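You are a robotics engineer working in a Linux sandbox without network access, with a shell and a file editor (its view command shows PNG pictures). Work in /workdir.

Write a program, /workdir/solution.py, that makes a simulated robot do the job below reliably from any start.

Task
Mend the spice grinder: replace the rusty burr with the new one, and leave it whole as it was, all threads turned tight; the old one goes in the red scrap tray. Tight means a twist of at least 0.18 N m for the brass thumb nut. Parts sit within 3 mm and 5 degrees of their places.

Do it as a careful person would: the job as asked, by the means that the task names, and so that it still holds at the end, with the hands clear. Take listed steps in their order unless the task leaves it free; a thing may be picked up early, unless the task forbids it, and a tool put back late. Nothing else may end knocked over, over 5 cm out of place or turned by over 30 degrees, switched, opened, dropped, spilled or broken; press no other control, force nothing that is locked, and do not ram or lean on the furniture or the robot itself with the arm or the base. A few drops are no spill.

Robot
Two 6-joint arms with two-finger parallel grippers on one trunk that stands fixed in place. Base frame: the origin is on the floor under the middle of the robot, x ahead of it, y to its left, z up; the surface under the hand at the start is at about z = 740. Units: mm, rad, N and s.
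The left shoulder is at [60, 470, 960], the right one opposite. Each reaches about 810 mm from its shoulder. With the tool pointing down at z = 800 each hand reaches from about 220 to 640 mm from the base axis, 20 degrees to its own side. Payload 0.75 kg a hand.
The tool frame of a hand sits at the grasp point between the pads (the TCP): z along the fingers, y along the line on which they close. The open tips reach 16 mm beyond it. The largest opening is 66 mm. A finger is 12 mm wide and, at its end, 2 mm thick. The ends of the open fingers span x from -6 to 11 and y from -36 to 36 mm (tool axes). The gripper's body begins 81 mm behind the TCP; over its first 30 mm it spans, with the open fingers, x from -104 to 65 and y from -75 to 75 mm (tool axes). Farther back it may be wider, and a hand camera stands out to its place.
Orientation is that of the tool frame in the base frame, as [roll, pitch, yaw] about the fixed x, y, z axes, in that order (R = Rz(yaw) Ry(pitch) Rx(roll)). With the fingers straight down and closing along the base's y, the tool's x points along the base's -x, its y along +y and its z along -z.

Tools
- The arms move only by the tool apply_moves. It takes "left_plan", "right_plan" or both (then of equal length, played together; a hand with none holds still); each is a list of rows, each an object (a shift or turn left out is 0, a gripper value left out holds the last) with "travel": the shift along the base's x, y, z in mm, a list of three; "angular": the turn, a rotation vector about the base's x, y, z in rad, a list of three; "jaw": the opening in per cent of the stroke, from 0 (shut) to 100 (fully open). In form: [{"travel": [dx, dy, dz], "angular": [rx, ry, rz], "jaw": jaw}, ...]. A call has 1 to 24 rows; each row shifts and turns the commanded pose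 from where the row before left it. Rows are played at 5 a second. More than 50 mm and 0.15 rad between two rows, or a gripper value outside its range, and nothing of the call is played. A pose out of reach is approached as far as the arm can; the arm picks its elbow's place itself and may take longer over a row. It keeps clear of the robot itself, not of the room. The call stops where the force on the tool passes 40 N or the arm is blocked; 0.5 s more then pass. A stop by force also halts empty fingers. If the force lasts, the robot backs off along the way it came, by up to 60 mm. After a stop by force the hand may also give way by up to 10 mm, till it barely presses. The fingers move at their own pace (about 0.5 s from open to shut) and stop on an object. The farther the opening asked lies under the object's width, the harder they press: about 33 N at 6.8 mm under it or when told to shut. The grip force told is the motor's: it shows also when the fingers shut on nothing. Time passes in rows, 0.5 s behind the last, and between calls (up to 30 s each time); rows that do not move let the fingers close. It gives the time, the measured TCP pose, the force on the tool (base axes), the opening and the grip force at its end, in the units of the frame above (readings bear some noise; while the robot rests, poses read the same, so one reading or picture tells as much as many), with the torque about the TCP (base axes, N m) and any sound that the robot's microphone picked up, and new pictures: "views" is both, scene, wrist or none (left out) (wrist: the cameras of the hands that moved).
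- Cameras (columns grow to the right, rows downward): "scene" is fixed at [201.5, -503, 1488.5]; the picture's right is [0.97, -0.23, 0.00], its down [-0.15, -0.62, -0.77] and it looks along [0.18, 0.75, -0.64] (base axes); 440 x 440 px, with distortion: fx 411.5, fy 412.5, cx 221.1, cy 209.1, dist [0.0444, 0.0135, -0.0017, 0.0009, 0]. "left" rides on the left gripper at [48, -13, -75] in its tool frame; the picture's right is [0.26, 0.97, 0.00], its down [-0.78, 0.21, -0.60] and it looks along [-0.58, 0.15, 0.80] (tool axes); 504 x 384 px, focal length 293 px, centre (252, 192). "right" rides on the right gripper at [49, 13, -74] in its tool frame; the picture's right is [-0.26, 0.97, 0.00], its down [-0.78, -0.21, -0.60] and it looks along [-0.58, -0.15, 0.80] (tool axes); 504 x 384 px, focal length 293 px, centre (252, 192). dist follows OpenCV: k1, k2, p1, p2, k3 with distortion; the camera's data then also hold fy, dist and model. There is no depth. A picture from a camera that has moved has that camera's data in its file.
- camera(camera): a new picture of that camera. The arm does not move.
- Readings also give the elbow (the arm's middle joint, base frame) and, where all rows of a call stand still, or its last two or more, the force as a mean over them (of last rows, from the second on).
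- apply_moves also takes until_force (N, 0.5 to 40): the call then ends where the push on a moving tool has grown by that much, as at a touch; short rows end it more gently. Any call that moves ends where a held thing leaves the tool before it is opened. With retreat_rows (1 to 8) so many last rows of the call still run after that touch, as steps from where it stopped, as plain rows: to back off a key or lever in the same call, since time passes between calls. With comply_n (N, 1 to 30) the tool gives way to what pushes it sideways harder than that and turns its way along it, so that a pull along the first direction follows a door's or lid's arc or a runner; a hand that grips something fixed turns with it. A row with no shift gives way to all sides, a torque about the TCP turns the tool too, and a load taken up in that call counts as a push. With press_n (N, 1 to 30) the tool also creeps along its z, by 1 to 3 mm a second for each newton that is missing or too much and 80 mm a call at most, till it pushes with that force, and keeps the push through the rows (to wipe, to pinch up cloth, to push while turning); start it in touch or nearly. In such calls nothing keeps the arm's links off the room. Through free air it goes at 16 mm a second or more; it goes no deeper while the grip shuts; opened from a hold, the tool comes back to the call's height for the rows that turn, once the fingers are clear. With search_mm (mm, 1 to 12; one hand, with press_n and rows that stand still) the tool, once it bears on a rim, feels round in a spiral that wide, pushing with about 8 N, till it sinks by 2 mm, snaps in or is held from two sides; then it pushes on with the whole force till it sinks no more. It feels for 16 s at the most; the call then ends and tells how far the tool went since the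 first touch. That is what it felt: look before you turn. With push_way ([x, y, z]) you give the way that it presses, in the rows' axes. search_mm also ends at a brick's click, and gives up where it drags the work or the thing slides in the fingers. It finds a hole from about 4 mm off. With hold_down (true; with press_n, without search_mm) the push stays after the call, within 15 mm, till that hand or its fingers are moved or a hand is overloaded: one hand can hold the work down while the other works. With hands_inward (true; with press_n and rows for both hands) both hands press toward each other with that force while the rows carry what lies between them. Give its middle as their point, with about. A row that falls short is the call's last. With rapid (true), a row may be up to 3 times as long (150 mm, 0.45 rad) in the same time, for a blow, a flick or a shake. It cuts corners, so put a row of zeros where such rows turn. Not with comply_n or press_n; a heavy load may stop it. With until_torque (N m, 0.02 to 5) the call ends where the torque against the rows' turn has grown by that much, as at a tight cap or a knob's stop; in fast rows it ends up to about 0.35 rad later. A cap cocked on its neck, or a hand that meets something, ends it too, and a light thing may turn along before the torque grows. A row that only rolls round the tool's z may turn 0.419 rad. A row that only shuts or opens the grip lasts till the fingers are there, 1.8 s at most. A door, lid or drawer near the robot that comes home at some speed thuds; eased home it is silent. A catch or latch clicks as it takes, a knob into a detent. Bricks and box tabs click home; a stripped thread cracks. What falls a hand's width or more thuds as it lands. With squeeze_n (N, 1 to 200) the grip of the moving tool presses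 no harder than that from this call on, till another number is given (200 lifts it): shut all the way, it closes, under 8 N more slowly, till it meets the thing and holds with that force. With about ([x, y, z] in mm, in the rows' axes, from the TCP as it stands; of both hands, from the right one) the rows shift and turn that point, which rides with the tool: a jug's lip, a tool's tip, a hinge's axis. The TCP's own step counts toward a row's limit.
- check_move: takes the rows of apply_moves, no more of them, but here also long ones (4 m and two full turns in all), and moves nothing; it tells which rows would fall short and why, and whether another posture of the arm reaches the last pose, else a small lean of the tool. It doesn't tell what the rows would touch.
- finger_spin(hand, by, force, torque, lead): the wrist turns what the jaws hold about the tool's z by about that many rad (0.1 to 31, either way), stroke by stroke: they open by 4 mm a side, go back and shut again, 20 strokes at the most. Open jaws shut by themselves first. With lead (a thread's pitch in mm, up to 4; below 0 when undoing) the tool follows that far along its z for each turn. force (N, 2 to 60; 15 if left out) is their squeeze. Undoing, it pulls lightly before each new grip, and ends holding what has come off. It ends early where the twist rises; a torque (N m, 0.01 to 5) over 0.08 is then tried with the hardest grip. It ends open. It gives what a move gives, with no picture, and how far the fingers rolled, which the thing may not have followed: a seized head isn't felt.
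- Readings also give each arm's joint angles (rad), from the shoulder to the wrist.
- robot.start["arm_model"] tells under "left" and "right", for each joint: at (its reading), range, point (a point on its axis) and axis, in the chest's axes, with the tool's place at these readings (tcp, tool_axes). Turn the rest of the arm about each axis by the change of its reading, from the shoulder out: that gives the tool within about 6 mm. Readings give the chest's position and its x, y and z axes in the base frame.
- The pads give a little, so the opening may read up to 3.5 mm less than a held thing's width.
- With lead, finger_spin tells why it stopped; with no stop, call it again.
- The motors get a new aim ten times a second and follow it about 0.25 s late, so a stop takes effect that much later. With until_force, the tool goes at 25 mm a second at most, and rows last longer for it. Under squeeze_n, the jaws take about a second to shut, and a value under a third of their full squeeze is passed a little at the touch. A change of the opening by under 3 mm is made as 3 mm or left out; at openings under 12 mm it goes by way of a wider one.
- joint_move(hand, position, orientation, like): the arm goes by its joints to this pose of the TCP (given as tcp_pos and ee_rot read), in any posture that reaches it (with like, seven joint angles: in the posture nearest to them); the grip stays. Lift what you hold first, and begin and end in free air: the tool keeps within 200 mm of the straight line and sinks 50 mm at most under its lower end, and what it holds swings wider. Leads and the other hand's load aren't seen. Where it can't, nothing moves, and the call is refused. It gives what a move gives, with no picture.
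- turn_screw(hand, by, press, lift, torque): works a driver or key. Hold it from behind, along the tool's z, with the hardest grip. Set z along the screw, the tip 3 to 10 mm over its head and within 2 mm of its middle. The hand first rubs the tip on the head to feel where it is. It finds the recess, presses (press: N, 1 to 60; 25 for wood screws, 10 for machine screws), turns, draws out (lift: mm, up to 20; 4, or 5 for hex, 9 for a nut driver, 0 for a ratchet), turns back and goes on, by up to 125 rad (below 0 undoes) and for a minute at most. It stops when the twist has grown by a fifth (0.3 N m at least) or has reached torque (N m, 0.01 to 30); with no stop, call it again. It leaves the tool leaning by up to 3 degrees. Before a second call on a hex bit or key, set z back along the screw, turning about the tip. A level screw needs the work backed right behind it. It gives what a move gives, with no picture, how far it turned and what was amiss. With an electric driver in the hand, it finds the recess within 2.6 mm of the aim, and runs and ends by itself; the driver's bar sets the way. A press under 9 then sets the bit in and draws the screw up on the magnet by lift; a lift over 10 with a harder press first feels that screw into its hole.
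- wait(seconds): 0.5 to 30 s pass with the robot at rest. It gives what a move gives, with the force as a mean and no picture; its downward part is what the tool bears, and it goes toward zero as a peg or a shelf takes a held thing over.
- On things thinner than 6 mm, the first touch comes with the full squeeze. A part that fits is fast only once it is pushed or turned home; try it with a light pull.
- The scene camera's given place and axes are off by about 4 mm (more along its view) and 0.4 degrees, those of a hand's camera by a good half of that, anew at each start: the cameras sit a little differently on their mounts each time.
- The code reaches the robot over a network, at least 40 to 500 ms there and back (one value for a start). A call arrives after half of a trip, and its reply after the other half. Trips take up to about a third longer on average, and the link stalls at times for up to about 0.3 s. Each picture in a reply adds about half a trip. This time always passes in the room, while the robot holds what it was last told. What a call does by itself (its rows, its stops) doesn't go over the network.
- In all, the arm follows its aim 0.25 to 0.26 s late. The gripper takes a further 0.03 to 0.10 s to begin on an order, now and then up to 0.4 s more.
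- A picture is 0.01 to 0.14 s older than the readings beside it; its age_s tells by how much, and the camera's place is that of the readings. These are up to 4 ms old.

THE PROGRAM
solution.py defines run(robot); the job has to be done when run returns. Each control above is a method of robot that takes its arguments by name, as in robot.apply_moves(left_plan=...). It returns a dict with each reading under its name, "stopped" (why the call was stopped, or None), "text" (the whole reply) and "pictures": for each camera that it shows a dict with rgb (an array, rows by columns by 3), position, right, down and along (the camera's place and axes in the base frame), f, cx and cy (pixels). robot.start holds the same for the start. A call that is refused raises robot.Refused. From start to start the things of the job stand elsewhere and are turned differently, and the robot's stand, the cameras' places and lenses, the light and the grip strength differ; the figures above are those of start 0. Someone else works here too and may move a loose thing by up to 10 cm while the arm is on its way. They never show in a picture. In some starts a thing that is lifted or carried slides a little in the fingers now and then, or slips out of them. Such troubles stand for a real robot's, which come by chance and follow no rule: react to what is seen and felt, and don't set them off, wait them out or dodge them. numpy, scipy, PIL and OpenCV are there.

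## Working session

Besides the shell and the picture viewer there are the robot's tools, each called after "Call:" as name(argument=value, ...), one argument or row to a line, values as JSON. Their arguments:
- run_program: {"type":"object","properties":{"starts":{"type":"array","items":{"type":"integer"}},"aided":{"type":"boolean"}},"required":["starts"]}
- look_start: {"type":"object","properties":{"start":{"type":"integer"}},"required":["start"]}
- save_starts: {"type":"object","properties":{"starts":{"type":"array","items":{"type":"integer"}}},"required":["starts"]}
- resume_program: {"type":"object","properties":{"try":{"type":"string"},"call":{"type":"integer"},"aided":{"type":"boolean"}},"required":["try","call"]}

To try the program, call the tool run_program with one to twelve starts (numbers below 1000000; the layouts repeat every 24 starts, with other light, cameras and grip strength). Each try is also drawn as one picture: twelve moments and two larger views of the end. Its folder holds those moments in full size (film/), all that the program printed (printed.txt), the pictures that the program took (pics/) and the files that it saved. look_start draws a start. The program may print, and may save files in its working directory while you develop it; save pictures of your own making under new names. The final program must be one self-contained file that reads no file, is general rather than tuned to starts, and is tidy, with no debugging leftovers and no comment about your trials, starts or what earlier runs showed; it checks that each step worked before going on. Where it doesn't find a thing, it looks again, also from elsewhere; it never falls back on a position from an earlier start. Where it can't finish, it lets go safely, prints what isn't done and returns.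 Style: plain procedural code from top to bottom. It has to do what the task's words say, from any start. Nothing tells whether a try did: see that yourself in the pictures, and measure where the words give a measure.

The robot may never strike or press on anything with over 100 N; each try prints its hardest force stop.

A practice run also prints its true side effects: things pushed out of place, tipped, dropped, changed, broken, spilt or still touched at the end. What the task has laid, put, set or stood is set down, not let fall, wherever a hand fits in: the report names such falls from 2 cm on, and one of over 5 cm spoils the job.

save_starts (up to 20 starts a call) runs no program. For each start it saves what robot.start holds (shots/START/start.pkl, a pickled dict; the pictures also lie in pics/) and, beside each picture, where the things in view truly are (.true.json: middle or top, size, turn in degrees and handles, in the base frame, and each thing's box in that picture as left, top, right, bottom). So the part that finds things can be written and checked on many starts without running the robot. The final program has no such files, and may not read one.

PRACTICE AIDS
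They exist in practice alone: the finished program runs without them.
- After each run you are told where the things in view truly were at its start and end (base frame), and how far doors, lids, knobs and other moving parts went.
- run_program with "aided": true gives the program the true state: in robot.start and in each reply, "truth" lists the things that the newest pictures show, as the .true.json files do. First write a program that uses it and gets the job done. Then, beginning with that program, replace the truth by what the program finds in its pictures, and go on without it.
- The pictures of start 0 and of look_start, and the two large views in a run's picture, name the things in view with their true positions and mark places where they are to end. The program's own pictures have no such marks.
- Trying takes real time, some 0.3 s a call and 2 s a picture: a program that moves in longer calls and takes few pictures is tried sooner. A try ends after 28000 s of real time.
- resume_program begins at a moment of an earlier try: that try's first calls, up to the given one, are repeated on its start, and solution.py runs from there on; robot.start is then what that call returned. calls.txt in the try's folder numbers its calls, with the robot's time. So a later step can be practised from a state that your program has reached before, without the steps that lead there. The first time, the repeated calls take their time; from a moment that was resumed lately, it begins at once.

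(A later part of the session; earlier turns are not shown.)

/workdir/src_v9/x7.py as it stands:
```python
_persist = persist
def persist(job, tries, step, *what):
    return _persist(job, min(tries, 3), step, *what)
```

```bash
cd /workdir; cat src/c_arm.py; cat src/i_job.py
```

```text
# ---------------------------------------------------------------- the arms

def make_arm(robot, name):
    start, model = robot.start, robot.start["arm_model"][name]
    chest, end = np.eye(4), np.eye(4)
    chest[:3, :3], chest[:3, 3] = np.transpose(start["chest axes"]), start["chest position"]
    end[:3, :3] = Rotation.from_matrix(np.transpose(model["tool_axes"])).as_matrix()
    end[:3, 3] = model["tcp"]
    axes = np.array(model["axis"])[JOINTS] @ chest[:3, :3].T
    arm = SimpleNamespace(
        robot=robot, name=name, side=1 if name == "left" else -1,
        at=np.array(model["at"])[JOINTS], limits=np.array(model["range"])[JOINTS],
        axes=axes / norm(axes, axis=1)[:, None], end=chest @ end,
        points=carry(chest, np.array(model["point"])[JOINTS]),
        offsets=np.zeros(6), mount=np.zeros(6), slack=np.zeros(6), held=None, grip=None)
    take_readings(arm, start)
    picture, camera = start["pictures"][name], np.eye(4)
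    camera[:3, :3] = Rotation.from_matrix(
        np.column_stack([picture["right"], picture["down"], picture["along"]])).as_matrix()
    camera[:3, 3] = picture["position"]
    arm.camera, arm.aim = inv(arm.read) @ camera, arm.read
    reset_aim(arm)
    return arm


def reset_aim(arm):
    """Command the pose that is read, so that the commanded pose is known from here on."""
    try:
        reply = arm.robot.joint_move(
            hand=arm.name, position=arm.read[:3, 3].tolist(), like=arm.posture,
            orientation=Rotation.from_matrix(arm.read[:3, :3]).as_euler("xyz").tolist())
    except arm.robot.Refused:
        return
    arm.aim, arm.slack = arm.read, np.zeros(6)
    take_readings(arm, reply)


def take_readings(arm, reply):
    key = arm.name + "_"
    turn = Rotation.from_euler("xyz", reply[key + "ee_rot"]).as_rotvec()
    arm.read = frame(reply[key + "tcp_pos"], turn)
    arm.posture = list(reply[key + "joint angles"])
    arm.angles = np.array(arm.posture)[JOINTS]
    arm.force, arm.moment = np.array(reply[key + "wrist_force"]), np.array(reply[key + "moment"])
    arm.width, arm.stopped = reply[key + "width"], reply.get("stopped")
    if arm.held:
        arm.held.pose = tool(arm) @ arm.grip


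def forward(arm, angles, joints=6):
    """The tool's pose at these joint angles."""
    pose = np.eye(4)
    for j in range(joints):
        pose = pose @ turned_about(arm.points[j], arm.axes[j] * (angles[j] - arm.at[j]))
    return pose @ arm.end


def tool(arm, moment=None):
    """Where the tool truly is, or was in a picture: the readings with the joints' offsets."""
    moment = moment or arm
    return (forward(arm, moment.angles + arm.offsets) @ inv(forward(arm, moment.angles))
            @ moment.read)


def stretch(arm, pose):
    return norm(carry(pose, (0, 0, -WRIST)) - arm.points[1])


def solve(arm, pose):
    """Joint angles for a tool pose, with the elbow up and the wrist bent down."""
    shoulder, elbow = arm.points[1], arm.points[2]
    upper, fore = elbow - shoulder, carry(arm.end, (0, 0, -WRIST)) - elbow
    bend = (stretch(arm, pose) ** 2 - upper @ upper - fore @ fore) / (2 * norm(upper) * norm(fore))
    bent = angle_about(arm.axes[2], upper, fore)
    angles = arm.at.copy()
    angles[1] = 0.8                 # leaning forward, so that the arm turns to face the pose
    angles[2] += np.sign(bent) * np.arccos(np.clip(bend, -1, 1)) - bent
    for j, column in ((0, None), (1, None), (3, 2), (4, 2), (5, 0)):
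        now = forward(arm, angles)
        axis = (forward(arm, angles, j) @ inv(arm.end))[:3, :3] @ arm.axes[j]
        start, goal = (carry(p, (0, 0, -WRIST)) - shoulder if column is None else p[:3, column]
                       for p in (now, pose))
        angles[j] += angle_about(axis, start, goal)
    return (angles + np.pi) % (2 * np.pi) - np.pi


def reachable(arm, pose):
    if not 230 < stretch(arm, pose) <= REACH:
        return False
    angles = solve(arm, pose) - arm.offsets
    inside = (arm.limits[:, 0] + MARGINS < angles) & (angles < arm.limits[:, 1] - MARGINS)
    return inside.all() and abs(angles[3]) < 1.5 and angles[4] > 0.3


def bearing(arm, point):
    return np.arctan2(point[1] - arm.points[1][1], point[0] - arm.points[1][0])


def within_reach(arm, pose):
    """The pose, leaned toward the shoulder about the held part's foot as far as reach demands."""
    pivot = (pose @ arm.grip if arm.held else pose)[:3, 3]
    way = bearing(arm, pivot)
    lean = turned_about(pivot, 0.005 * np.array([np.sin(way), -np.cos(way), 0]))
    for _ in range(120):
        if stretch(arm, pose) <= REACH:
            break
        pose = lean @ pose
    return pose


def lag_of(arm):
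    """How far gravity and friction keep each joint from its aim."""
    return solve(arm, arm.aim) - solve(arm, arm.read)


def play(arm, aims, jaw=None, **options):
    """Lead the commanded pose through the aims, a row each, and note where it is left."""
    for first in range(0, len(aims), 24):
        path, lag = [arm.aim] + aims[first:first + 24], lag_of(arm)
        rows = [{"travel": step[:3].round(4).tolist(), "angular": step[3:].round(6).tolist(),
                 **({} if jaw is None else {"jaw": jaw})} for step in map(gap, path, path[1:])]
        reply = arm.robot.apply_moves(**{arm.name + "_plan": rows}, **options)
        take_readings(arm, reply)
        arm.aim, cut_short = path[-1], arm.stopped or "out of reach" in reply["text"]
        if cut_short:
            arm.aim, arm.slack = forward(arm, solve(arm, arm.read) + lag), np.zeros(6)
        if arm.held and (arm.width < arm.held.lie.width - 8
                         or "left the tool" in (arm.stopped or "")):
            part, arm.held, part.place = arm.held, None, "lost"
            raise Trouble(f"the {part.name} slipped out of the fingers")
        if cut_short:
            break


def set_jaw(arm, width):
    play(arm, [arm.aim] * 2, min(100.0, 100 * width / STROKE))


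def ease(arm):
    """Take back the push with which the hand bears down."""
    for _ in range(4):
        if arm.force[2] < 2.5:
            break
        play(arm, between(arm.aim, raised(arm.aim, 1.2 * arm.force[2]), 2))


def course(arm, start, goal, step, least=2):
    """Joint angles along a straight line, the tool turning the way its joints allow."""
    first, last = solve(arm, start), solve(arm, goal)
    turn = max(abs(last - first).max(), norm(gap(start, goal)[3:]))
    count = int(max(least, np.ceil(apart(start, goal) / step), np.ceil(turn / 0.1)))
    angles = []
    for share in np.arange(1, count + 1) / count:
        pose = forward(arm, first + share * (last - first))
        pose[:3, 3] = start[:3, 3] + share * (goal[:3, 3] - start[:3, 3])
        angles.append(solve(arm, within_reach(arm, pose)))
    return angles


def move(arm, *goals, step=40, **options):
    """Go through poses, aiming each joint ahead by part of what friction holds it back."""
    start, sag, aims = tool(arm), lag_of(arm) - arm.slack, [arm.aim]
    before = solve(arm, start)
    for number, goal in enumerate(goals, 1):
        goal = within_reach(arm, goal)
        for angles in course(arm, start, goal, step, 1 + (number == len(goals))):
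            ahead = 0.7 * FRICTION * np.sign(angles - before)
            arm.slack = arm.slack + 0.4 * (abs(angles - before) > 1e-3) * (ahead - arm.slack)
            aim = np.clip(angles - arm.offsets + sag + arm.slack, *(arm.limits + (0.03, -0.03)).T)
            aims += between(aims[-1], forward(arm, aim))
            before = angles
        start = goal
    play(arm, aims[1:], **options)


def between(start, goal, least=1):
    """Poses from one to another, no farther apart than a row may go."""
    step = gap(start, goal)
    count = max(least, int(max(norm(step[:3]) / 49, norm(step[3:]) / 0.145)) + 1)
    return [shifted(start, step * row / count) for row in range(1, count + 1)]


def nudge(arm, step, **options):
    """A small shift and turn, with part of the friction taken up in joints that reverse."""
    now, lag, slack = tool(arm), lag_of(arm), arm.slack
    wanted = solve(arm, shifted(now, step)) - solve(arm, now)
    turning = abs(wanted) > np.array([1, 1, 1, 2, 1, 3]) * 0.7e-3
    ahead = wanted + 0.3 * turning * (FRICTION * np.sign(wanted) - slack)
    play(arm, between(arm.aim, forward(arm, solve(arm, arm.aim) + ahead), 3), **options)
    arm.slack = np.clip(slack + lag_of(arm) - lag, -FRICTION, FRICTION)


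def settle(arm, goal, tolerance=0.8, tries=5):
    """Bring the tool onto a pose, minding its height less than the rest and pressing on nothing."""
    goal = within_reach(arm, goal)
    for _ in range(tries):
        if arm.force[2] > 5:
            ease(arm)
            goal = raised(goal, max(0, tool(arm)[2, 3] + 1 - goal[2, 3]))
        error = gap(tool(arm), goal)
        if norm(error * (1, 1, 0.4, 50, 50, 25)) < tolerance:
            break
        if norm(error[:3]) > 6 or norm(error[3:]) > 0.05:
            move(arm, goal, step=10)
        else:
            nudge(arm, 0.7 * error)


# ---------------------------------------------------------------- the job

def find_lost(job, part):
    """Look for a part that is not where it should be: on the shaft if it was on it or over it."""
    threaded = part.seat - 10 < height_of(part) < STUD_TOP - part.bore
    if norm(off_shaft(job, part)) < (60 if threaded else 20) and tilt_of(part.pose) < 0.5:
        if seen_on_shaft(job, part):
            return
    if part is job.nut and job.hopper.place == "table":
        spot = spot_loose_nut(job)
        if spot is not None:
            pluck_nut(job, spot)
    front = part.pose[:3, 0]
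    search(job, part)
    part.place = "table"
    if part is job.hopper and part.lie is part.lies[0] and part.pose[:3, 0] @ front < 0:
        part.pose = part.pose @ frame(turn=(0, 0, np.pi))       # it looks alike both ways round


def take(job, part, where):
    """Grip a part and lift it clear."""
    arm = reach_for(job, part, where)
    mounted = part.place == "grinder"
    if mounted and part is job.nut:
        unscrew(job, arm)
    else:
        close_on(arm, part)
    if mounted:
        draw_off(job, arm)
    else:
        move(arm, raised(tool(arm), 30), step=10)


def put(job, arm, where):
    """Put the held part where it belongs, or else on the table to be taken anew."""
    if where == "tray":
        put_in_tray(job, arm)
    if where == "grinder":
        mount(job, arm)
    if arm.held:
        taker = nearest_arm(job, job.tray.pose[:3, 3]) if where == "tray" else job.main
        arm.held.giver = None if arm is taker else arm
        set_down(job, arm, parking_place(job, arm, taker), "table")


def back_off(job):
    """Raise the hands that are down among the things."""
    for arm in job.arms:
        if not arm.held and arm.width < 30:
            set_jaw(arm, 40)
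        height = tool(arm)[2, 3]
        if height < TABLE + 250:
            move(arm, raised(tool(arm), min(110, TABLE + 260 - height)), step=15)


def holder(job):
    return next((arm for arm in job.arms if arm.held), None)


def persist(job, tries, step, *what):
    """Do a step, starting it over after a mishap."""
    for _ in range(tries):
        try:
            if step(job, *what):
                return
        except (Trouble, job.robot.Refused) as trouble:
            print(f"{trouble}; trying again")
            back_off(job)
    raise DeadEnd(f"{tries} tries were of no avail")


def deliver(job, part, where):
    """Bring a part to the table, the tray or the grinder, or nearer; tell whether it is there."""
    if part.place == "lost":
        find_lost(job, part)
    if part is job.hopper and part.lie is not part.lies[0]:
        tip_up_hopper(job)
    elif not part.place == where == "table":
        if part.place != "hand":
            take(job, part, where)
        put(job, holder(job), where)
    return part.place == where


def work_through(job, steps):
    while steps:
        persist(job, 14, deliver, *steps[0])
        steps.pop(0)


def mend(job, steps):
    """Do the steps and strike them off; lift the hopper for a nut that is nowhere else."""
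    persist(job, 3, get_bearings)
    try:
        work_through(job, steps)
    except DeadEnd:
        if job.nut.place != "lost" or job.hopper.place != "grinder":
            raise
        if not seen_on_shaft(job, job.nut):
            print("the thumb nut may have fallen into the hopper; looking under it")
            if job.old.place == "tray":
                steps[:0] = [(job.hopper, "grinder"), (job.crank, "grinder")]
            steps[:0] = [(job.crank, "table"), (job.hopper, "table"), (job.nut, "table")]
        work_through(job, steps)


def withdraw(job):
    """Set down whatever is still held, and take both hands away."""
    arm = holder(job)
    try:
        if arm:
            set_down(job, arm, parking_place(job, arm, arm), "table")
    except (Trouble, DeadEnd, job.robot.Refused):
        if arm.held:
            lower(arm, raised(arm.held.pose, TABLE - arm.held.pose[2, 3]))
            let_go(arm, "lost")
    back_off(job)
    use(job, None)


def run(robot):
    job = make_things()
    job.robot, job.arms = robot, [make_arm(robot, name) for name in ("left", "right")]
    steps = [(job.nut, "table"), (job.crank, "table"), (job.hopper, "table"), (job.old, "tray"),
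             (job.new, "grinder"), (job.hopper, "grinder"), (job.crank, "grinder"),
             (job.nut, "grinder")]
    try:
        mend(job, steps)
    except (Trouble, DeadEnd, robot.Refused) as trouble:
        print(f"Giving up: {trouble}.")
    for part, where in steps:
        print(f"Not done: bringing the {part.name} to the {where}.")
    try:
        withdraw(job)
    except (Trouble, robot.Refused) as trouble:
        print(f"Not done: taking the hands away; {trouble}.")
```

```bash
cd /workdir; cat src/g_hand.py; cat src/x7.py; cat src/x2.py; cat src/xrun.py; cat /tmp/ed.py
```

```text
# ---------------------------------------------------------------- choosing grips and places

def places_for(job, part, where):
    """The poses that a part may take on the grinder or in the tray."""
    if where == "tray":
        return [job.tray.pose @ upright((0, 0, TRAY_FLOOR), yaw)
                for yaw in np.arange(12) * np.pi / 6]
    count = 1 if part is job.hopper else min(part.folds, 12)
    return [job.base.pose @ upright((0, 0, part.seat), yaw)
            for yaw in np.arange(count) * 2 * np.pi / count]


def lean_of(hand):
    return np.arccos(min(1.0, -hand[2, 2]))


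def strain(job, arm, part, grip, pose, where):
    """How awkward it is to hold a part so at a place; infinite where it cannot be done."""
    hand = pose @ inv(grip)
    steepest = 1 if where != "grinder" else 0.05 if part is job.nut else 0.4
    if lean_of(hand) > steepest or not reachable(arm, hand):
        return np.inf
    near = {"table": [], "tray": [job.tray.name],
            "grinder": ["shaft"] + [item.name for item in grinder(job)[1:]]}[where]
    room = clearance(job, arm, hand, part.lie.width + 20, near + [part.name])
    top = raised(hand, STUD_TOP - part.seat - part.bore if where == "grinder" else 30)
    if room <= 1:
        return np.inf
    return (2 * lean_of(hand) + 0.3 * abs(solve(arm, hand)[5]) + max(0, 12 - room) / 5
            + max(0, stretch(arm, top) - 570) / 25 + max(0, TRUNK - drawn_back(hand, 60)[0, 3]) / 8)


def best_place(job, arm, part, grip, where):
    """The least awkward pose on the grinder or in the tray, with its strain."""
    if where == "grinder" and arm is not job.main:
        return np.inf, None
    return min(((strain(job, arm, part, grip, pose, where), pose)
                for pose in places_for(job, part, where)), key=lambda one: one[0])


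def grips_for(part, lie):
    """Poses that a part lying so may have in the tool, each with a cost for not being upright."""
    grips, standing = [], lie is part.lies[0]
    for pitch, yaw in product(LEANS if standing else PITCHES, lie.yaws):
        hand = pointing_down(carry(lie.pose, lie.handle), yaw, pitch) @ frame(-np.array(lie.pad))
        lowest = carry(hand, finger_corners(lie.width, 1, [FINGER_TIP]))[:, 2].min()
        grip = inv(drawn_back(hand, max(0, 2 - lowest) / np.cos(pitch))) @ lie.pose
        grips.append((0 if standing else 10 * max(lean_of(inv(grip)), 0.7), grip))
    return grips


def choose_grip(job, part, where):
    """The arm and the grip best suited to take a part where it is to go, or to stand it up.

    An arm that has handed the part over to the other takes it back only if need be, and poses
    in which a hand has tried for it in vain are shunned.
    """
    def tries_at(hand):
        return sum(apart(hand, pose) < 15 and norm((hand - pose)[:3, :3]) < 0.5
                   for pose in part.tried)

    options = [(cost + strain(job, arm, part, grip, part.pose, part.place)
                + tries_at(part.pose @ inv(grip)), arm, grip)
               for arm in ([job.main] if part.place == "grinder" else job.arms)
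               for cost, grip in grips_for(part, part.lie)]
    best, choice = np.inf, None
    for cost, arm, grip in sorted(options, key=lambda one: one[0]):
        if cost < best and where != "table":
            cost += min(best_place(job, arm, part, grip, where)[0], 12 if arm is part.giver else 6)
        if cost < best:
            best, choice = cost, (arm, grip)
    if choice is None:
        raise DeadEnd(f"the {part.name} is out of reach")
    return choice


def cost_to_lay(job, arm, pose):
    """How awkward it is to let the held part go in a pose, and to stand it up from there."""
    part, tilt = arm.held, tilt_of(pose)
    cost = strain(job, arm, part, arm.grip, pose, "table")
    if tilt < 0.75 or cost == np.inf:
        return cost + 6 * tilt
    side = part.lies[1]
    lying = upright((*pose[:2, 3], TABLE), np.arctan2(pose[1, 2], pose[0, 2])) @ side.pose
    return cost + 60 * (tilt - 1.6) ** 2 + min(more + strain(job, arm, part, grip, lying, "table")
                                               for more, grip in grips_for(part, side))


def parking_place(job, arm, taker):
    """A free place on the table for the held part, handy for the arm that is to take it next."""
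    part, spots = arm.held, GRID[::3, ::3].reshape(-1, 3)
    own = np.arctan2(-arm.grip[0, 2], -arm.grip[2, 2])      # the pitch that holds it upright
    standing = part.lie is part.lies[0]
    turns = [pointing_down((0, 0, 0), swing, pitch) @ arm.grip for swing in np.arange(8) * np.pi / 4
             for pitch in ([own] if standing else PITCHES)]
    turns = [resting(part, frame(-turn[:3, 3]) @ turn) for turn in turns]
    taken = obstacles(job) + [(pose, -30, 30) for pose in job.blocked]
    room = room_at(job, spots)
    free = np.minimum(room, distance(spots, taken)) - part.high[0]
    away = norm(spots[:, :2] - taker.points[1][:2], axis=1)
    toil = (abs(away - (420 if standing else 370)) + 4 * np.maximum(0, away - 610)
            + 0.2 * norm(spots - part.pose[:3, 3], axis=1) + 0.6 * np.maximum(0, 170 - room)
            + 3 * np.maximum(0, (70 if standing else 150) - free)
            + 2 * np.maximum(0, TRUNK + 30 - spots[:, 0]))
    if arm is taker:                # the middle of the table is kept free for handing things over
        toil += 2 * np.maximum(0, 140 - abs(spots[:, 1]))
    for index in np.argsort(toil):
        if free[index] > 20 and norm(spots[index, :2] - arm.points[1][:2]) < 720:
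            poses = [upright(spots[index], bearing(arm, spots[index])) @ turn for turn in turns]
            costs = [cost_to_lay(job, arm, pose) for pose in poses]
            if min(costs) < (3.5 if standing else 40):
                return poses[np.argmin(costs)]
    raise DeadEnd(f"there is no free place for the {part.name}")


# ---------------------------------------------------------------- taking and putting down

def close_on(arm, part, leeway=3.5):
    part.stood = False
    set_jaw(arm, 0)
    if abs(arm.width - part.lie.width) > leeway:
        set_jaw(arm, part.lie.width + 20)
        part.place = "lost"
        raise Trouble(f"the fingers missed the {part.name}")
    arm.grip = inv(tool(arm)) @ part.pose
    arm.grip[1, 3] -= carry(arm.grip, part.lie.handle)[1]
    arm.held, part.place, part.tried = part, "hand", []
    part.pose = tool(arm) @ arm.grip


def let_go(arm, place):
    ease(arm)
    part = arm.held
    arm.held, part.place = None, place
    set_jaw(arm, part.lie.width + 20)


def reach_for(job, part, where):
    """Bring the open fingers round a part, looking at it on the way; give the arm."""
    whole = job.base if part.place == "grinder" else part
    for attempt in range(4):
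        arm, grip = choose_grip(job, part, where)
        use(job, arm)
        set_jaw(arm, part.lie.width + 26)
        expected = part.pose
        part.tried.append(part.pose @ inv(grip))
        travel(job, arm, drawn_back(part.pose @ inv(grip), 56))
        reset_aim(arm)
        if not locate(job, steady_look(arm), whole, wide=attempt > 1):
            if whole is part:
                break
            search(job, whole)
            continue
        change = gap(expected, part.pose)
        if norm(change[:3]) > 8 or norm(change[3:]) > 0.3:
            continue
        move(arm, drawn_back(part.pose @ inv(grip), 25), step=12)
        settle(arm, drawn_back(part.pose @ inv(grip), 25), 2.5)
        move(arm, drawn_back(part.pose @ inv(grip), 2), step=6, until_force=12)
        seen = not arm.stopped and locate(job, steady_look(arm), whole)
        if seen and norm((inv(tool(arm)) @ part.pose @ inv(grip))[:3, 3] * (0.5, 1, 0.6)) < 8:
            settle(arm, part.pose @ inv(grip), 1.1)
            if apart(tool(arm), part.pose @ inv(grip)) < 4:
                return arm
        move(arm, drawn_back(tool(arm), 50), step=12)
    part.place = "lost"
    raise Trouble(f"the fingers did not get round the {part.name}")


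def lower(arm, pose):
    """Lower the held part onto a pose till it bears; tell how far above the pose that is."""
    above = arm.held.pose[2, 3] - pose[2, 3]
    for _ in range(8):
        move(arm, raised(pose, min(-5, above - 6)) @ inv(arm.grip), step=3, until_force=6)
        before, above = above, arm.held.pose[2, 3] - pose[2, 3]
        pushing = arm.stopped or arm.force[2] > 1.5
        if above < -12 or pushing and (above < 2 or above > before - 1):
            break
    return above


def set_down(job, arm, pose, place):
    """Put the held part down; one that does not stand upright has to be looked at again."""
    part = arm.held
    travel(job, arm, raised(pose, 40) @ inv(arm.grip))
    if not -12 < lower(arm, pose) < 14:
        move(arm, raised(tool(arm), 50), step=10)
        job.blocked.append(frame(pose[:3, 3]))
        raise Trouble(f"the {part.name} does not come to rest where it should")
    part.stood = tilt_of(pose) < 0.1 and place != "lost"
    let_go(arm, place if part.stood else "lost")
    part.lie = part.lies[0]
    part.pose = upright((*part.pose[:2, 3], pose[2, 3]), yaw_of(part.pose))
    move(arm, drawn_back(tool(arm), 50), step=12)


def tip_up_hopper(job):
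    """Tip the toppled hopper back onto its foot with a level push at the top of its rim."""
    def stroke(arm, yaw):
        return [within_reach(arm, level_of(job.hopper) @ pointing_down((x, 0, 107), yaw))
                for x in (85, -35)]

    def room(choice):
        return min(clearance(job, choice[0], pose, 30, [job.hopper.name])
                   if reachable(choice[0], pose) else -np.inf for pose in stroke(*choice))

    arm, yaw = max(product(job.arms, (0, np.pi)), key=room)
    if room((arm, yaw)) < 0:
        raise DeadEnd("the toppled hopper is out of reach")
    use(job, arm)
    set_jaw(arm, 30)
    start, end = stroke(arm, yaw)
    travel(job, arm, raised(start, 40))
    settle(arm, start, 3)
    move(arm, end, step=6)
    move(arm, raised(tool(arm), 60), step=12)
    job.hopper.place = "lost"


def pluck_nut(job, spot):
    """Lift the nut from a spot on the grinder, however it lies, and lay it on the table."""
    def grasp(turn):
        outward = np.arctan2(spot[1], spot[0])
        return job.base.pose @ pointing_down(spot, outward + turn) @ frame((-3, 0, -9))

    def merit(turn):
        room = clearance(job, arm, grasp(turn), 46, [job.old.name, job.new.name])
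        return reachable(arm, grasp(turn)), room

    arm, nut = job.main, job.nut
    turn = max((np.pi, 0), key=merit)
    set_jaw(arm, 46)
    travel(job, arm, raised(grasp(turn), 100))
    settle(arm, raised(grasp(turn), 28), 2.5)
    locate(job, steady_look(arm), job.base)
    move(arm, grasp(turn), step=5, until_force=10)
    settle(arm, grasp(turn), 1.5)
    nut.lie, nut.pose = nut.lies[0], job.base.pose @ frame(spot - (0, 0, nut.high[2] / 2))
    close_on(arm, nut, 7)
    move(arm, raised(tool(arm), 100), step=10)
    set_down(job, arm, parking_place(job, arm, arm), "lost")


def seen_in_tray(job, view, part):
    locate(job, view, job.tray)
    motion, share = fit(view, scene_of([part]), scene_of([job.tray]), part.pose,
                        (5, 5, 1, 0.01, 0.01, 0.3))
    part.pose = motion @ part.pose
    return share > 0.3 and (abs(carry(inv(job.tray.pose), part.pose[:3, 3])[:2]) < (45, 30)).all()


def put_in_tray(job, arm):
    """Stand the held part in the tray, if this arm can do that."""
    part = arm.held
    for _ in range(3):
        cost, pose = best_place(job, arm, part, arm.grip, "tray")
        if cost == np.inf:
            return
        expected = job.tray.pose
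        travel(job, arm, raised(pose, 110) @ inv(arm.grip))
        if not locate(job, steady_look(arm), job.tray):
            search(job, job.tray)
        elif apart(expected, job.tray.pose) < 10:
            set_down(job, arm, job.tray.pose @ inv(expected) @ pose, "tray")
            if not seen_in_tray(job, steady_look(arm), part):
                part.place = "lost"
            return


def run(robot):
    job = make_things()
    job.robot, job.arms = robot, [make_arm(robot, name) for name in ("left", "right")]
    mend(job, [(job.nut, 'table')])
_find_lost = find_lost
def find_lost(job, part):
    snapshot(job, 'lost ' + part.name); log('   LOST at', part.pose[:3, 3] - job.base.pose[:3, 3])
    builtins.print('lost', DEV.calls, part.name, (part.pose[:3, 3] - job.base.pose[:3, 3]).round())
    _find_lost(job, part)
    snapshot(job, 'found ' + part.name)
    t = ([t for n, t in DEV.truth.items() if part.name in n and 'centre' in t] + [dict(centre=0, tilt=0)])[0]
    builtins.print('found', DEV.calls, part.name, part.place, middle_of(part).round(), round(np.degrees(tilt_of(part.pose))), t['centre'], t['tilt'])
STEPS = (('nut', 'table'), ('crank', 'table'), ('hopper', 'table'), ('old', 'tray'), ('new', 'grinder'), ('hopper', 'grinder'), ('crank', 'grinder'), ('nut', 'grinder'))
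def steps(job, first=0, last=8):
    for name, where in STEPS[first:last]:
        part = getattr(job, name); persist(job, 14, deliver, part, where); snapshot(job, 'done ' + part.name)
_make_things = make_things
def make_things():
    DEV.job = job = _make_things(); job.arms = []
    return job
_deliver = deliver
def deliver(job, part, where):
    ok = _deliver(job, part, where)
    if ok: snapshot(job, 'done ' + part.name)
    return ok
_bearings = get_bearings
def get_bearings(job):
    _bearings(job); snapshot(job, 'bearings'); return True
_withdraw = withdraw
def withdraw(job):
    snapshot(job, 'before end'); _withdraw(job); snapshot(job, 'end')
_run = run
def run(robot): dev_run(robot, _run)
def sub(f, a, b, n=1):
    s=open(f).read(); assert s.count(a)>=1, (f,a); 
    assert n!=1 or s.count(a)==1, (f,a,s.count(a))
    open(f,'w').write(s.replace(a,b))
def cut(f, start, end, new):
    s=open(f).read(); i=s.index(start); j=s.index(end,i+1) if end else len(s)
    open(f,'w').write(s[:i]+new+s[j:])
```

```bash
cd /workdir; cat src/a_geo.py src/b_parts.py; ls runs | tail -30
```

```text
"""Mend the spice grinder: take it apart, swap the burr and build it up again.

Things are found by matching solid models of them to the hand cameras' pictures. The grinder
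also serves as the gauge that tells how far each arm's joints lie from their readings.
Poses are 4 x 4 matrices in the base frame; units are mm, rad and N.
"""
from itertools import product
from types import SimpleNamespace

import cv2
import numpy as np
from scipy.ndimage import gaussian_filter1d
from scipy.spatial import ConvexHull
from scipy.spatial.transform import Rotation

TABLE = 740.0           # height of the table top
WRIST = 200.0           # the wrist's centre lies this far behind the TCP
REACH = 597.0           # and is kept within this distance of the shoulder
TRUNK = 270.0           # a low hand that comes nearer than this x may meet the robot's body
STROKE = 66.0           # widest opening of the fingers
PAD = (2.5, 0, 7.5)     # the point of the tool at which the pads best hold a part
STUD_TOP = 196.0        # heights on the grinder: the end of the threaded stud,
SHOULDER = 182.0        # the end of the square shaft below it,
NUT_FREE = 190.3        # and where the nut's thread lets go
PITCH = 1.0             # of that thread
TRAY_FLOOR = 4.0        # height of the scrap tray's floor
SWING = 5.2             # how far the wrist turns the nut in one stroke
TWIST = 0.32            # N m read on the nut when it is tight, the wrist's friction included
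PITCHES = np.linspace(-0.63, 0.87, 11)                      # of the tool, over a lying part
LEANS = (0, 0.15, 0.3, 0.45, 0.6, 0.68, 0.75, 0.82)         # and over a standing one
JOINTS = [0, 1, 3, 4, 5, 6]                                 # the readings that are real joints
MARGINS = np.array([12, 5, 12, 12, 12, 12]) * 1e-2          # how far each keeps from its stops
FRICTION = np.array([6, 11, 10.5, 8, 1.5, 5.5]) * 1e-3      # how far each joint trails its aim
GRID = np.stack(np.meshgrid(np.arange(100, 860, 5.0), np.arange(-800, 800, 5.0), [TABLE],
                            indexing="ij"), -1)[:, :, 0]    # the spots of the table that are mapped


class Trouble(Exception):
    """A step did not work out, but may if it is tried again; the text says what is amiss."""


class DeadEnd(Exception):
    """A step cannot be done."""


# ---------------------------------------------------------------- poses and fitting

inv = np.linalg.inv
norm = np.linalg.norm


def frame(place=(0, 0, 0), turn=(0, 0, 0)):
    pose = np.eye(4)
    pose[:3, :3] = cv2.Rodrigues(np.array(turn, float))[0]
    pose[:3, 3] = place
    return pose


def upright(place, yaw):
    return frame(place, (0, 0, yaw))


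TURNS = [upright((0, 0, 0), step * np.pi / 12) for step in range(24)]


def pointing_down(place, yaw, pitch=0.0):
    """A tool pose whose fingers point down, swung by pitch toward the bearing yaw."""
    return upright(place, yaw) @ frame(turn=(0, np.pi - pitch, 0))


def raised(pose, height):
    return frame((0, 0, height)) @ pose


def drawn_back(pose, length):
    return pose @ frame((0, 0, -length))


def turned_about(point, turn):
    return frame(point, turn) @ frame(-np.asarray(point))


def carry(pose, points):
    return np.asarray(points, float) @ pose[:3, :3].T + pose[:3, 3]


def gap(start, goal):
    """The shift and the turn, in base axes, that lead from one pose to another."""
    turn = Rotation.from_matrix(goal[:3, :3] @ start[:3, :3].T).as_rotvec()
    return np.r_[goal[:3, 3] - start[:3, 3], turn]


def apart(one, other):
    return norm(one[:3, 3] - other[:3, 3])


def shifted(pose, step):
    """The pose that such a shift and turn lead to."""
    return frame(step[:3]) @ turned_about(pose[:3, 3], step[3:]) @ pose


def yaw_of(pose):
    return np.arctan2(pose[1, 0], pose[0, 0])


def tilt_of(pose):
    return np.arccos(np.clip(pose[2, 2], -1, 1))


def angle_about(axis, start, goal):
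    return np.arctan2(axis @ np.cross(start, goal), start @ goal - (start @ axis) * (goal @ axis))


def refine(misses, values, spread, scale, weight):
    """Robust least squares; the values are expected within their spread of zero."""
    for _ in range(4):
        miss = misses(values)
        slope = np.array([misses(values + step) - miss for step in np.diag(spread * 1e-3)]) * 1e3
        weighted = slope * weight / (1 + (miss / scale) ** 2)
        values = values - spread * np.linalg.solve(weighted @ slope.T + np.eye(len(values)),
                                                   weighted @ miss + values / spread)
    return values


# ---------------------------------------------------------------- solid models

PALETTE = {
    "table": (185, 165, 90), "iron": (35, 35, 40), "brass": (150, 110, 22),
    "copper": (120, 45, 15), "rim": (190, 135, 85), "bowl": (60, 14, 6), "knob": (100, 55, 35),
    "steel": (165, 168, 175), "mirror": (160, 148, 95), "rust": (105, 48, 28),
    "red": (140, 20, 20), "black": (10, 10, 12),
}
COLOURS = np.array(list(PALETTE.values()), np.float32)


def lathe(paint, profile, at=(0, 0)):
    """A surface turned about an upright axis, from (radius, height) pairs."""
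    return SimpleNamespace(paint=list(PALETTE).index(paint), faces=None,
                           profile=np.array(profile, float), centre=np.array([*at, 0.0]))


def block(paint, corners):
    """A convex solid with eight corners, listed as by itertools.product."""
    corners = np.array(corners, float)
    faces = np.unique(ConvexHull(corners).equations.round(7), axis=0)
    return SimpleNamespace(paint=list(PALETTE).index(paint), faces=faces, corners=corners)


def box(paint, xs, ys, zs):
    return block(paint, list(product(xs, ys, zs)))


def pillar(paint, half, low, high):
    return box(paint, (-half, half), (-half, half), (low, high))


def first_hit(solid, origin, rays):
    """How far along each ray the solid is met; infinite where it is missed."""
    if solid.faces is not None:
        along = rays @ solid.faces[:, :3].T
        depth = -(solid.faces[:, :3] @ origin + solid.faces[:, 3]) / along
        enter = np.where(along < 0, depth, -np.inf).max(1)
        leave = np.where(along >= 0, depth, np.inf).min(1)
        return np.where((0 < enter) & (enter < leave), enter, np.inf)
    (x, y, z), (dx, dy, dz) = origin - solid.centre, rays.T
    best = np.full(len(rays), np.inf)
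    for (r0, z0), (r1, z1) in zip(solid.profile, solid.profile[1:]):
        if z0 == z1:
            depth = (z0 - z) / dz
            radius = np.hypot(x + depth * dx, y + depth * dy)
            hits = [(depth, (radius - r0) * (radius - r1) <= 0)]
        else:
            flare = (r1 - r0) / (z1 - z0)
            radius = r0 + flare * (z - z0)
            a = dx * dx + dy * dy - (flare * dz) ** 2
            b = x * dx + y * dy - radius * flare * dz
            root = np.sqrt(b * b - a * (x * x + y * y - radius * radius))
            hits = [(depth, (z + depth * dz - z0) * (z + depth * dz - z1) <= 0)
                    for depth in ((-b - root) / a, (-b + root) / a)]
        for depth, inside in hits:
            best = np.where(inside & (0 < depth) & (depth < best), depth, best)
    return best


def cast(eye, scene, rays):
    """Depth and paint met by rays from a camera; the scene is a list of (solids, pose)."""
    depth, paint = np.full(len(rays), np.inf), np.zeros(len(rays), int)
    for solids, pose in scene:
        local = inv(pose) @ eye
        turned = rays @ local[:3, :3].T
        for solid in solids:
            with np.errstate(all="ignore"):
                hit = first_hit(solid, local[:3, 3], turned)
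            paint[hit < depth] = solid.paint
            depth = np.minimum(depth, hit)
    return depth, paint


def outline(eye, scene):
    """Points on all edges and silhouettes of a scene, each with a neighbour along its line."""
    steps = (np.arange(32)[:, None] + 0.5) / 32
    angles = np.arange(96) * np.pi / 48
    pairs = []
    for solids, pose in scene:
        for solid in solids:
            if solid.faces is not None:
                lines = [solid.corners[[a, a + b]] for a in range(8) for b in (1, 2, 4)
                         if not a & b]
            else:
                lines = []
                x, y, z = carry(inv(pose), eye[:3, 3]) - solid.centre
                for (r0, z0), (r1, z1) in zip(solid.profile, solid.profile[1:]):
                    if z0 != z1:
                        ratio = (r0 + (r1 - r0) / (z1 - z0) * (z - z0)) / max(np.hypot(x, y), 1e-6)
                        sides = np.arctan2(y, x) + np.arccos(np.clip(ratio, -1, 1)) * np.r_[-1, 1]
                        lines += list(np.stack([ring(r0, z0, sides), ring(r1, z1, sides)], 1)
                                      + solid.centre)
                pairs += [carry(pose, solid.centre + [ring(r, h, angles),
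                                                      ring(r, h, angles + 0.01)])
                          for r, h in solid.profile if r > 0]
            pairs += [carry(pose, [a + steps * (b - a), a + (steps + 0.01) * (b - a)])
                      for a, b in lines]
    return np.concatenate(pairs, 1)


def ring(radius, height, angles):
    return np.column_stack([radius * np.cos(angles), radius * np.sin(angles),
                            np.full(len(angles), height)])


# ---------------------------------------------------------------- the things of the job

def thing(name, solids, low, high, tint, folds, sure, **more):
    """A thing whose origin is the middle of its foot.

    Low and high bound it, it looks the same in so many folds of a turn, and it is where it was
    expected if the share sure of its edges is found there in a picture.
    """
    hull = outline(frame((1, 1, 1e4)), [(solids, np.eye(4))])[0]
    item = SimpleNamespace(name=name, solids=solids, low=np.array(low, float), hull=hull,
                           high=np.array(high, float), tint=tint, folds=folds, sure=sure,
                           pose=None, place="table", giver=None, stood=True, tried=[], lies=[],
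                           **more)
    item.lie = SimpleNamespace(pose=np.eye(4), folds=folds, solids=solids)
    return item


def resting(item, turn):
    """The turned pose in which a thing just touches level zero."""
    return raised(turn, -carry(turn, item.hull)[:, 2].min())


def add_lie(part, tilt, spin, handle, width, yaws=(0, 180), pad=PAD, solids=None):
    """A way for a part to lie on the table: its grip's point, width and yaws, and its look."""
    pose = resting(part, frame(turn=(0, np.radians(tilt), 0))
                   @ upright((0, 0, 0), np.radians(spin)))
    part.lies.append(SimpleNamespace(pose=pose, folds=1 if tilt % 180 else part.folds, pad=pad,
                                     handle=handle, width=width, yaws=np.radians(yaws),
                                     solids=solids or part.solids))
    part.lie = part.lies[0]


def make_burr(name, body, top, tint):
    """Bright steel mirrors the table on its steep faces, and the ceiling on those that look up."""
    def solids(side):
        return [lathe(top, [(0, 0), (19.2, 0)]), lathe(top, [(8.9, 36), (0, 36)]),
                lathe(side, [(19.2, 0), (19.2, 3), (11.5, 18), (8.9, 18), (8.9, 36)]),
                pillar("black", 4.35, -0.05, 36.05)]

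    burr = thing(name, solids(body), (-19, -19, 0), (19, 19, 36), tint, 4, 0.65,
                 seat=100, bore=0, proud=5)
    add_lie(burr, 0, 0, (0, 0, 28), 18, range(0, 360, 15))
    add_lie(burr, 106, 0, (0, 0, 29), 18, solids=solids(top))
    add_lie(burr, 180, 0, (0, 0, 3), 35, range(0, 360, 30))
    return burr


def make_nut():
    """On the grinder the nut's knurled side mirrors the dark bowl."""
    def solids(side):
        return [lathe(side, [(13.4, 0), (13.4, 14)]),
                lathe("brass", [(13.4, 14), (11, 15.5), (9, 18.5), (5, 20.5), (0, 21)]),
                lathe("brass", [(13.4, 0), (3.3, 0)]), lathe("black", [(3.3, 0), (0, 0)])]

    nut = thing("thumb nut", solids("knob"), (-14, -14, 0), (14, 14, 21), "brass", 24, 0.65,
                seat=184, bore=0, proud=5.5)
    add_lie(nut, 0, 0, (0, 0, 11.8), 26, range(0, 360, 30), (0, 0, 7.5), solids("brass"))
    add_lie(nut, 90, 0, (0, 0, 8), 26, solids=solids("brass"))
    add_lie(nut, 180, 0, (0, 0, 7), 26, range(0, 360, 30), solids=solids("brass"))
    return nut


def make_things():
    """Each part has the heights of its seat on the shaft and of the mouth of its bore.

    It is not home if a picture shows it more than proud above its seat.
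    """
    screws = [lathe("brass", [(3.1, 100), (3.1, 100.8), (0, 102)], at)
              for at in product((-50.3, 50.3), repeat=2)]
    base = thing("grinder", screws + [
        pillar("iron", 70, 0, 14), pillar("iron", 57, 14, 91), pillar("iron", 61.5, 91, 100),
        lathe("iron", [(29.5, 100), (29.5, 110)]),
        lathe("steel", [(29.5, 110), (28, 111.3), (22.8, 111.3), (22.8, 108)]),
        pillar("iron", 4, 100, SHOULDER - 0.5), pillar("steel", 4, SHOULDER - 0.5, SHOULDER),
        lathe("steel", [(3, SHOULDER), (3, STUD_TOP), (0, STUD_TOP)]),
    ], (-70, -70, 0), (70, 70, 100), "copper", 1, 0.4)
    hopper = thing("hopper", [
        lathe("copper", [(34, 0), (34, 12), (33, 12), (43.4, 32), (52.9, 51), (52.9, 67.3)]),
        lathe("rim", [(52.9, 67.3), (50.1, 67.3)]),
        lathe("bowl", [(50.1, 67.3), (50.1, 51), (40.6, 32), (30, 12), (30, 0)]),
        box("iron", (-6, 6), (-49, 49), (60, 67.5)),
        lathe("iron", [(11, 57), (11, 72), (0, 72)]),
    ], (-53, -53, 0), (53, 53, 72), "copper", 2, 0.5, seat=100, bore=57, proud=7.5)
    add_lie(hopper, 0, 0, (0, 0, 66), 20, (90, 270))
    add_lie(hopper, 70, 0, None, 0, solids=hopper.solids[:3] + hopper.solids[4:])
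    crank = thing("crank", [
        lathe("iron", [(0, 0), (11, 0), (11, 12), (0, 12)]),
        box("iron", (0, 85), (-5.7, 5.7), (3.5, 9.5)),
        lathe("iron", [(0, 1.5), (8.8, 1.5), (8.8, 11.5), (0, 11.5)], (85, 0)),
        lathe("knob", [(6.3, 11.5), (9.7, 22), (13, 29), (13, 35), (12.2, 39), (8, 42), (0, 43)],
              (85, 0)),
    ], (-12, -13, 0), (98, 13, 42), "iron", 1, 0.6, seat=172, bore=0, proud=8)
    add_lie(crank, 0, 0, (0, 0, 11.3), 22)
    for spin in (-90, 90):
        add_lie(crank, 82, spin, (85, 0, 32), 25)
    walls = [box("red", (x, x + 2), (-49, 49), (0, 30)) for x in (-64, 62)]
    walls += [box("red", (-64, 64), (y, y + 2), (0, 30)) for y in (-49, 47)]
    tray = thing("scrap tray", walls + [box("red", (-64, 64), (-49, 49), (0, TRAY_FLOOR))],
                 (-65, -50, 0), (65, 50, 30), "red", 2, 0.5)
    old = make_burr("rusty burr", "rust", "rust", "copper")
    new = make_burr("new burr", "mirror", "steel", "steel")
    nut = make_nut()
    for part in (old, hopper, crank, nut):
        part.place = "grinder"
    return SimpleNamespace(base=base, hopper=hopper, crank=crank, nut=nut, tray=tray,
                           old=old, new=new, things=[base, old, new, hopper, crank, nut, tray],
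                           main=None, blocked=[], room=np.full(GRID.shape[:2], 200.0))


def grinder(job):
    """The base and the parts that are on it."""
    return [job.base] + [part for part in job.things if part.place == "grinder"]


def scene_of(things):
    return [(item.solids if item.place in ("grinder", "hand") else item.lie.solids, item.pose)
            for item in things if item.pose is not None]


def moved(scene, motion):
    return [(solids, motion @ pose) for solids, pose in scene]


def finger_corners(width, side, sections):
    """Corners of a finger between cross-sections (z, x range, y range outside the pad)."""
    return [(x, side * (width / 2 + y), z) for z, xs, ys in sections for y in ys for x in xs]


FINGER_TIP = (16.4, (-1.5, 8.4), (0.1, 1.8))
FINGER = (FINGER_TIP, (-45, (-22.8, 21), (5.8, 27.9)))
FINGER_COVERS = ((FINGER_TIP, (-62, (-28.7, 24.5), (7, 35))),
                 ((-24, (0, 24), (0, 32)), (-40, (0, 30), (0, 36)), (-58, (-20, 30), (4, 36))))


051_start126
051_start128
051_start129
051_start130
051_start131
051_start134
051_start135
051_start136
051_start137
051_start139
051_start140
051_start149
052_start128
052_start149
053_start141
053_start142
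053_start143
053_start144
053_start145
053_start146
053_start147
053_start148
053_start150
053_start151
053_start152
053_start157
054_start145
055_start121
055_start145
056_start145
```

```bash
cd /workdir; cat lg.sh; cat src/z_dev.py | head -120; ls runs/055_start145; sed -n 1,400p runs/056_start145/printed.txt | head -40
```

```text
#!/bin/bash
# lg.sh run from to : compact log
awk -v a=$2 -v b=$3 '{ if ($1 ~ /^[0-9]+$/) c=$1; if (c>=a && c<=b) print }' runs/$1/log.txt | grep -v -E "^ +(S|TT) " | sed -E 's/\[ +/[/g; s/ +\]/]/g; s/ +/ /g; s/\. / /g; s/\.\]/]/g; s/^ //' | sed -E "s/ sl \[[^]]*\]//" | cut -c1-${4:-200}
# ================= dev harness
import pickle, time, traceback, os, builtins
np.set_printoptions(precision=1, suppress=True, linewidth=200)
DEV = SimpleNamespace(calls=0, job=None, views=[], t0=time.time(), truth={}, t=0, quiet=False, n='', log=None, hook=None)
def log(*a):
    if DEV.log is None: DEV.log = open('log.txt', 'w')
    builtins.print(*a, file=DEV.log, flush=True)
def print(*a):
    if 'slipped' in a[0]: return log('PRINT', *a)
    log('PRINT', *a); builtins.print(*a)
class Rec:
    def __init__(s, r): s.r = r; s.start = r.start; s.Refused = r.Refused
    def __getattr__(s, n):
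        def f(**k):
            dropped = DEV.hook(n, k) if DEV.hook else False
            r = getattr(s.r, n)(**k)
            if dropped: r = dict(r); r['stopped'] = 'the held thing left the tool (practice drop)'
            DEV.calls += 1; DEV.last = r; DEV.kw = k; DEV.t = r.get('t', DEV.t); DEV.n = n
            for t in r.get('truth', []): DEV.truth[t['name']] = t
            if r.get('stopped'): log('   STOP', DEV.calls, r['stopped'])
            for l in r['text'].split('\n'):
                if not any(l.startswith(p) for p in ('left_', 'right_', 't:', 'chest', 'truth', 'left joints allow', 'right joints allow')) and n != 'camera' and l.strip() and l != r.get('stopped'): log('   TEXT', DEV.calls, l[:300])
            return r
        return f
_take = take_readings
def take_readings(arm, reply):
    _take(arm, reply)
    if DEV.job is not None and 'joint_move' in DEV.n: note(arm)
_play = play
def play(arm, aims, *a, **k):
    _play(arm, aims, *a, **k); note(arm)
def note(arm):
    if DEV.job is not None and not DEV.quiet:
        import sys
        T = tool(arm); s = ''
        f = sys._getframe(1); names = []
        while f and len(names) < 3:
            if f.f_code.co_name not in ('play', 'move', 'f', 'take_readings'): names.append(f.f_code.co_name)
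            f = f.f_back
        if arm.held and DEV.job.base.pose is not None:
            P = inv(DEV.job.base.pose) @ arm.held.pose
            if norm(P[:2, 3]) < 30: s = f'rel {P[:3, 3]} {np.degrees([-P[1, 2], P[0, 2], yaw_of(P)])}'
        log(f'{DEV.calls:4d} {DEV.t:6.1f} {arm.name[0]} {"/".join(names[:2])} {T[:3, 3]} q5 {arm.angles[5]:.2f} w {arm.width} F {arm.force} M {(arm.moment*100).round().astype(int)} sl {(lag_of(arm)*1000).round().astype(int) if hasattr(arm, "aim") else 0}', s)
_view_of = view_of
def view_of(arm, picture):
    v = _view_of(arm, picture); v.call = DEV.calls
    j = DEV.job
    lean = SimpleNamespace(**vars(v)); lean.rgb = v.rgb.astype(np.uint8); lean.hues = None
    DEV.views.append(dict(view=lean, call=DEV.calls, fits=[], truth=dict(DEV.truth), things={t.name: (None if t.pose is None else t.pose.copy(), t.place) for t in j.things}, offsets=arm.offsets.copy(), mount=arm.mount.copy(), eye=v.eye.copy()))
    if arm.held:
        for n, t in DEV.truth.items():
            if 'centre' in t and arm.held.name.split()[-1] in n and (arm.held.name in n or 'burr' not in n):
                h = arm.held; c = carry(h.pose, (h.low + h.high) / 2)
                b = DEV.truth.get('spice grinder base'); off = np.r_[np.array(b['centre'][:2]) - j.base.pose[:2, 3], 0]
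                DEV.err = np.array(t['centre']) - c - off; DEV.views[-1]['err'] = DEV.err; DEV.views[-1]['grip'] = arm.grip.copy(); DEV.views[-1]['held'] = h.name
                log('       T', n, DEV.err, 'tool', DEV.err @ tool(arm)[:3, :3], f"yaw {(t['yaw'] - np.degrees(yaw_of(h.pose)) + 180) % 360 - 180:.1f} tilt {t['tilt']} vs {np.degrees(tilt_of(h.pose)):.1f}")
    return v
_fit = fit
def fit(view, scene, others, pivot, spread, *a, **k):
    m, share = _fit(view, scene, others, pivot, spread, *a, **k)
    name = [t.name for t in DEV.job.things if any(s is scene[0][0] for s in [t.solids] + [l.solids for l in t.lies])]
    d = inv(pivot) @ m @ pivot
    log(f'       fit {view.call} {name} share {share:.2f} moved {d[:3, 3]} {np.degrees(gap(np.eye(4), d)[3:])}')
    for v in DEV.views:
        if v['call'] == view.call and v['view'].arm is view.arm: v['view'].eye = view.eye; v['fits'].append(dict(scene=scene, others=others, motion=m, share=share, eye=view.eye.copy(), pivot=pivot, spread=spread, name=name))
    return m, share
def strip(job):
    rs = [a.robot for a in job.arms]
    for a in job.arms: a.robot = None
    job.robot = None
    return rs
def snapshot(job, name):
    rs = strip(job); pickle.dump(job, open(f'state_{DEV.calls}.pkl', 'wb'))
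    for a, r in zip(job.arms, rs): a.robot = job.robot = r
    log(f'== {name}: call {DEV.calls} t {DEV.t} real {time.time()-DEV.t0:.0f} cpu {time.process_time():.0f}')
    for t in job.things:
        if t.pose is not None: log('      S', t.name, t.place, t.pose[:3, 3], f'yaw {np.degrees(yaw_of(t.pose)):.1f} tilt {np.degrees(tilt_of(t.pose)):.1f}')
    for a in job.arms: log('      S', a.name, np.degrees(a.offsets), a.mount[:3], np.degrees(a.mount[3:]))
    truth('')
def truth(*names):
    for n, t in DEV.truth.items():
        if 'centre' in t and any(k in n for k in names): log('       TT', n, t['centre'], t['yaw'], t['tilt'], t['foot_top_z'])
def dump():
    if DEV.job is None: return
    strip(DEV.job)
    for v in DEV.views: v['view'].rgb = v['view'].rgb.astype(np.uint8); v['view'].hues = None
    pickle.dump(DEV.views, open('views.pkl', 'wb'))
def fresh(robot):
    job = make_things(); job.arms = [make_arm(robot, n) for n in ('left', 'right')]; DEV.job = job; job.robot = robot
    return job
def load(robot, path):
    job = pickle.load(open(path, 'rb')); DEV.calls = int(path.split('_')[-1][:-4]); new = make_things()
    for a, b in zip(job.things, new.things):
        vars(a).update({k: v for k, v in vars(b).items() if k not in ('pose', 'place')})
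    for k, v in vars(new).items():
        if k not in vars(job): setattr(job, k, v)
    for a in job.arms: a.robot = job.robot = robot
    job.base.lie.folds = 4
    for t in job.things:
        if t.lies and t.pose is not None: t.lie = min(t.lies, key=lambda l: norm(l.pose[2, :3] - t.pose[2, :3]))
    DEV.job = job
    return job
def dev_run(robot, body):
    try: body(Rec(robot))
    except Exception as e:
        log(traceback.format_exc()); builtins.print('EXC', DEV.calls, repr(e))
        if DEV.job is not None: snapshot(DEV.job, 'exception')
    dump()
calls.txt
film
film.png
log.txt
pics
printed.txt
solution.py
state_155.pkl
state_72.pkl
views.pkl
left_tcp_pos: [425.4, 39.5, 953.0]
left_wrist_force: [2.7, -4.7, 4.9]
left_moment: [0.01, 0.1, 0.02]
left_width: 25.4
left_grip_force: 33.2
[424.8, 39.7, 953.5] [-0.4, -2.0, -0.5] 25.4 None
[425.6, 41.7, 962.2] [-3.0, 3.3, -1.7] 25.4 None
[425.9, 42.0, 963.8] [-0.2, 1.2, -0.5] 25.4 None
```

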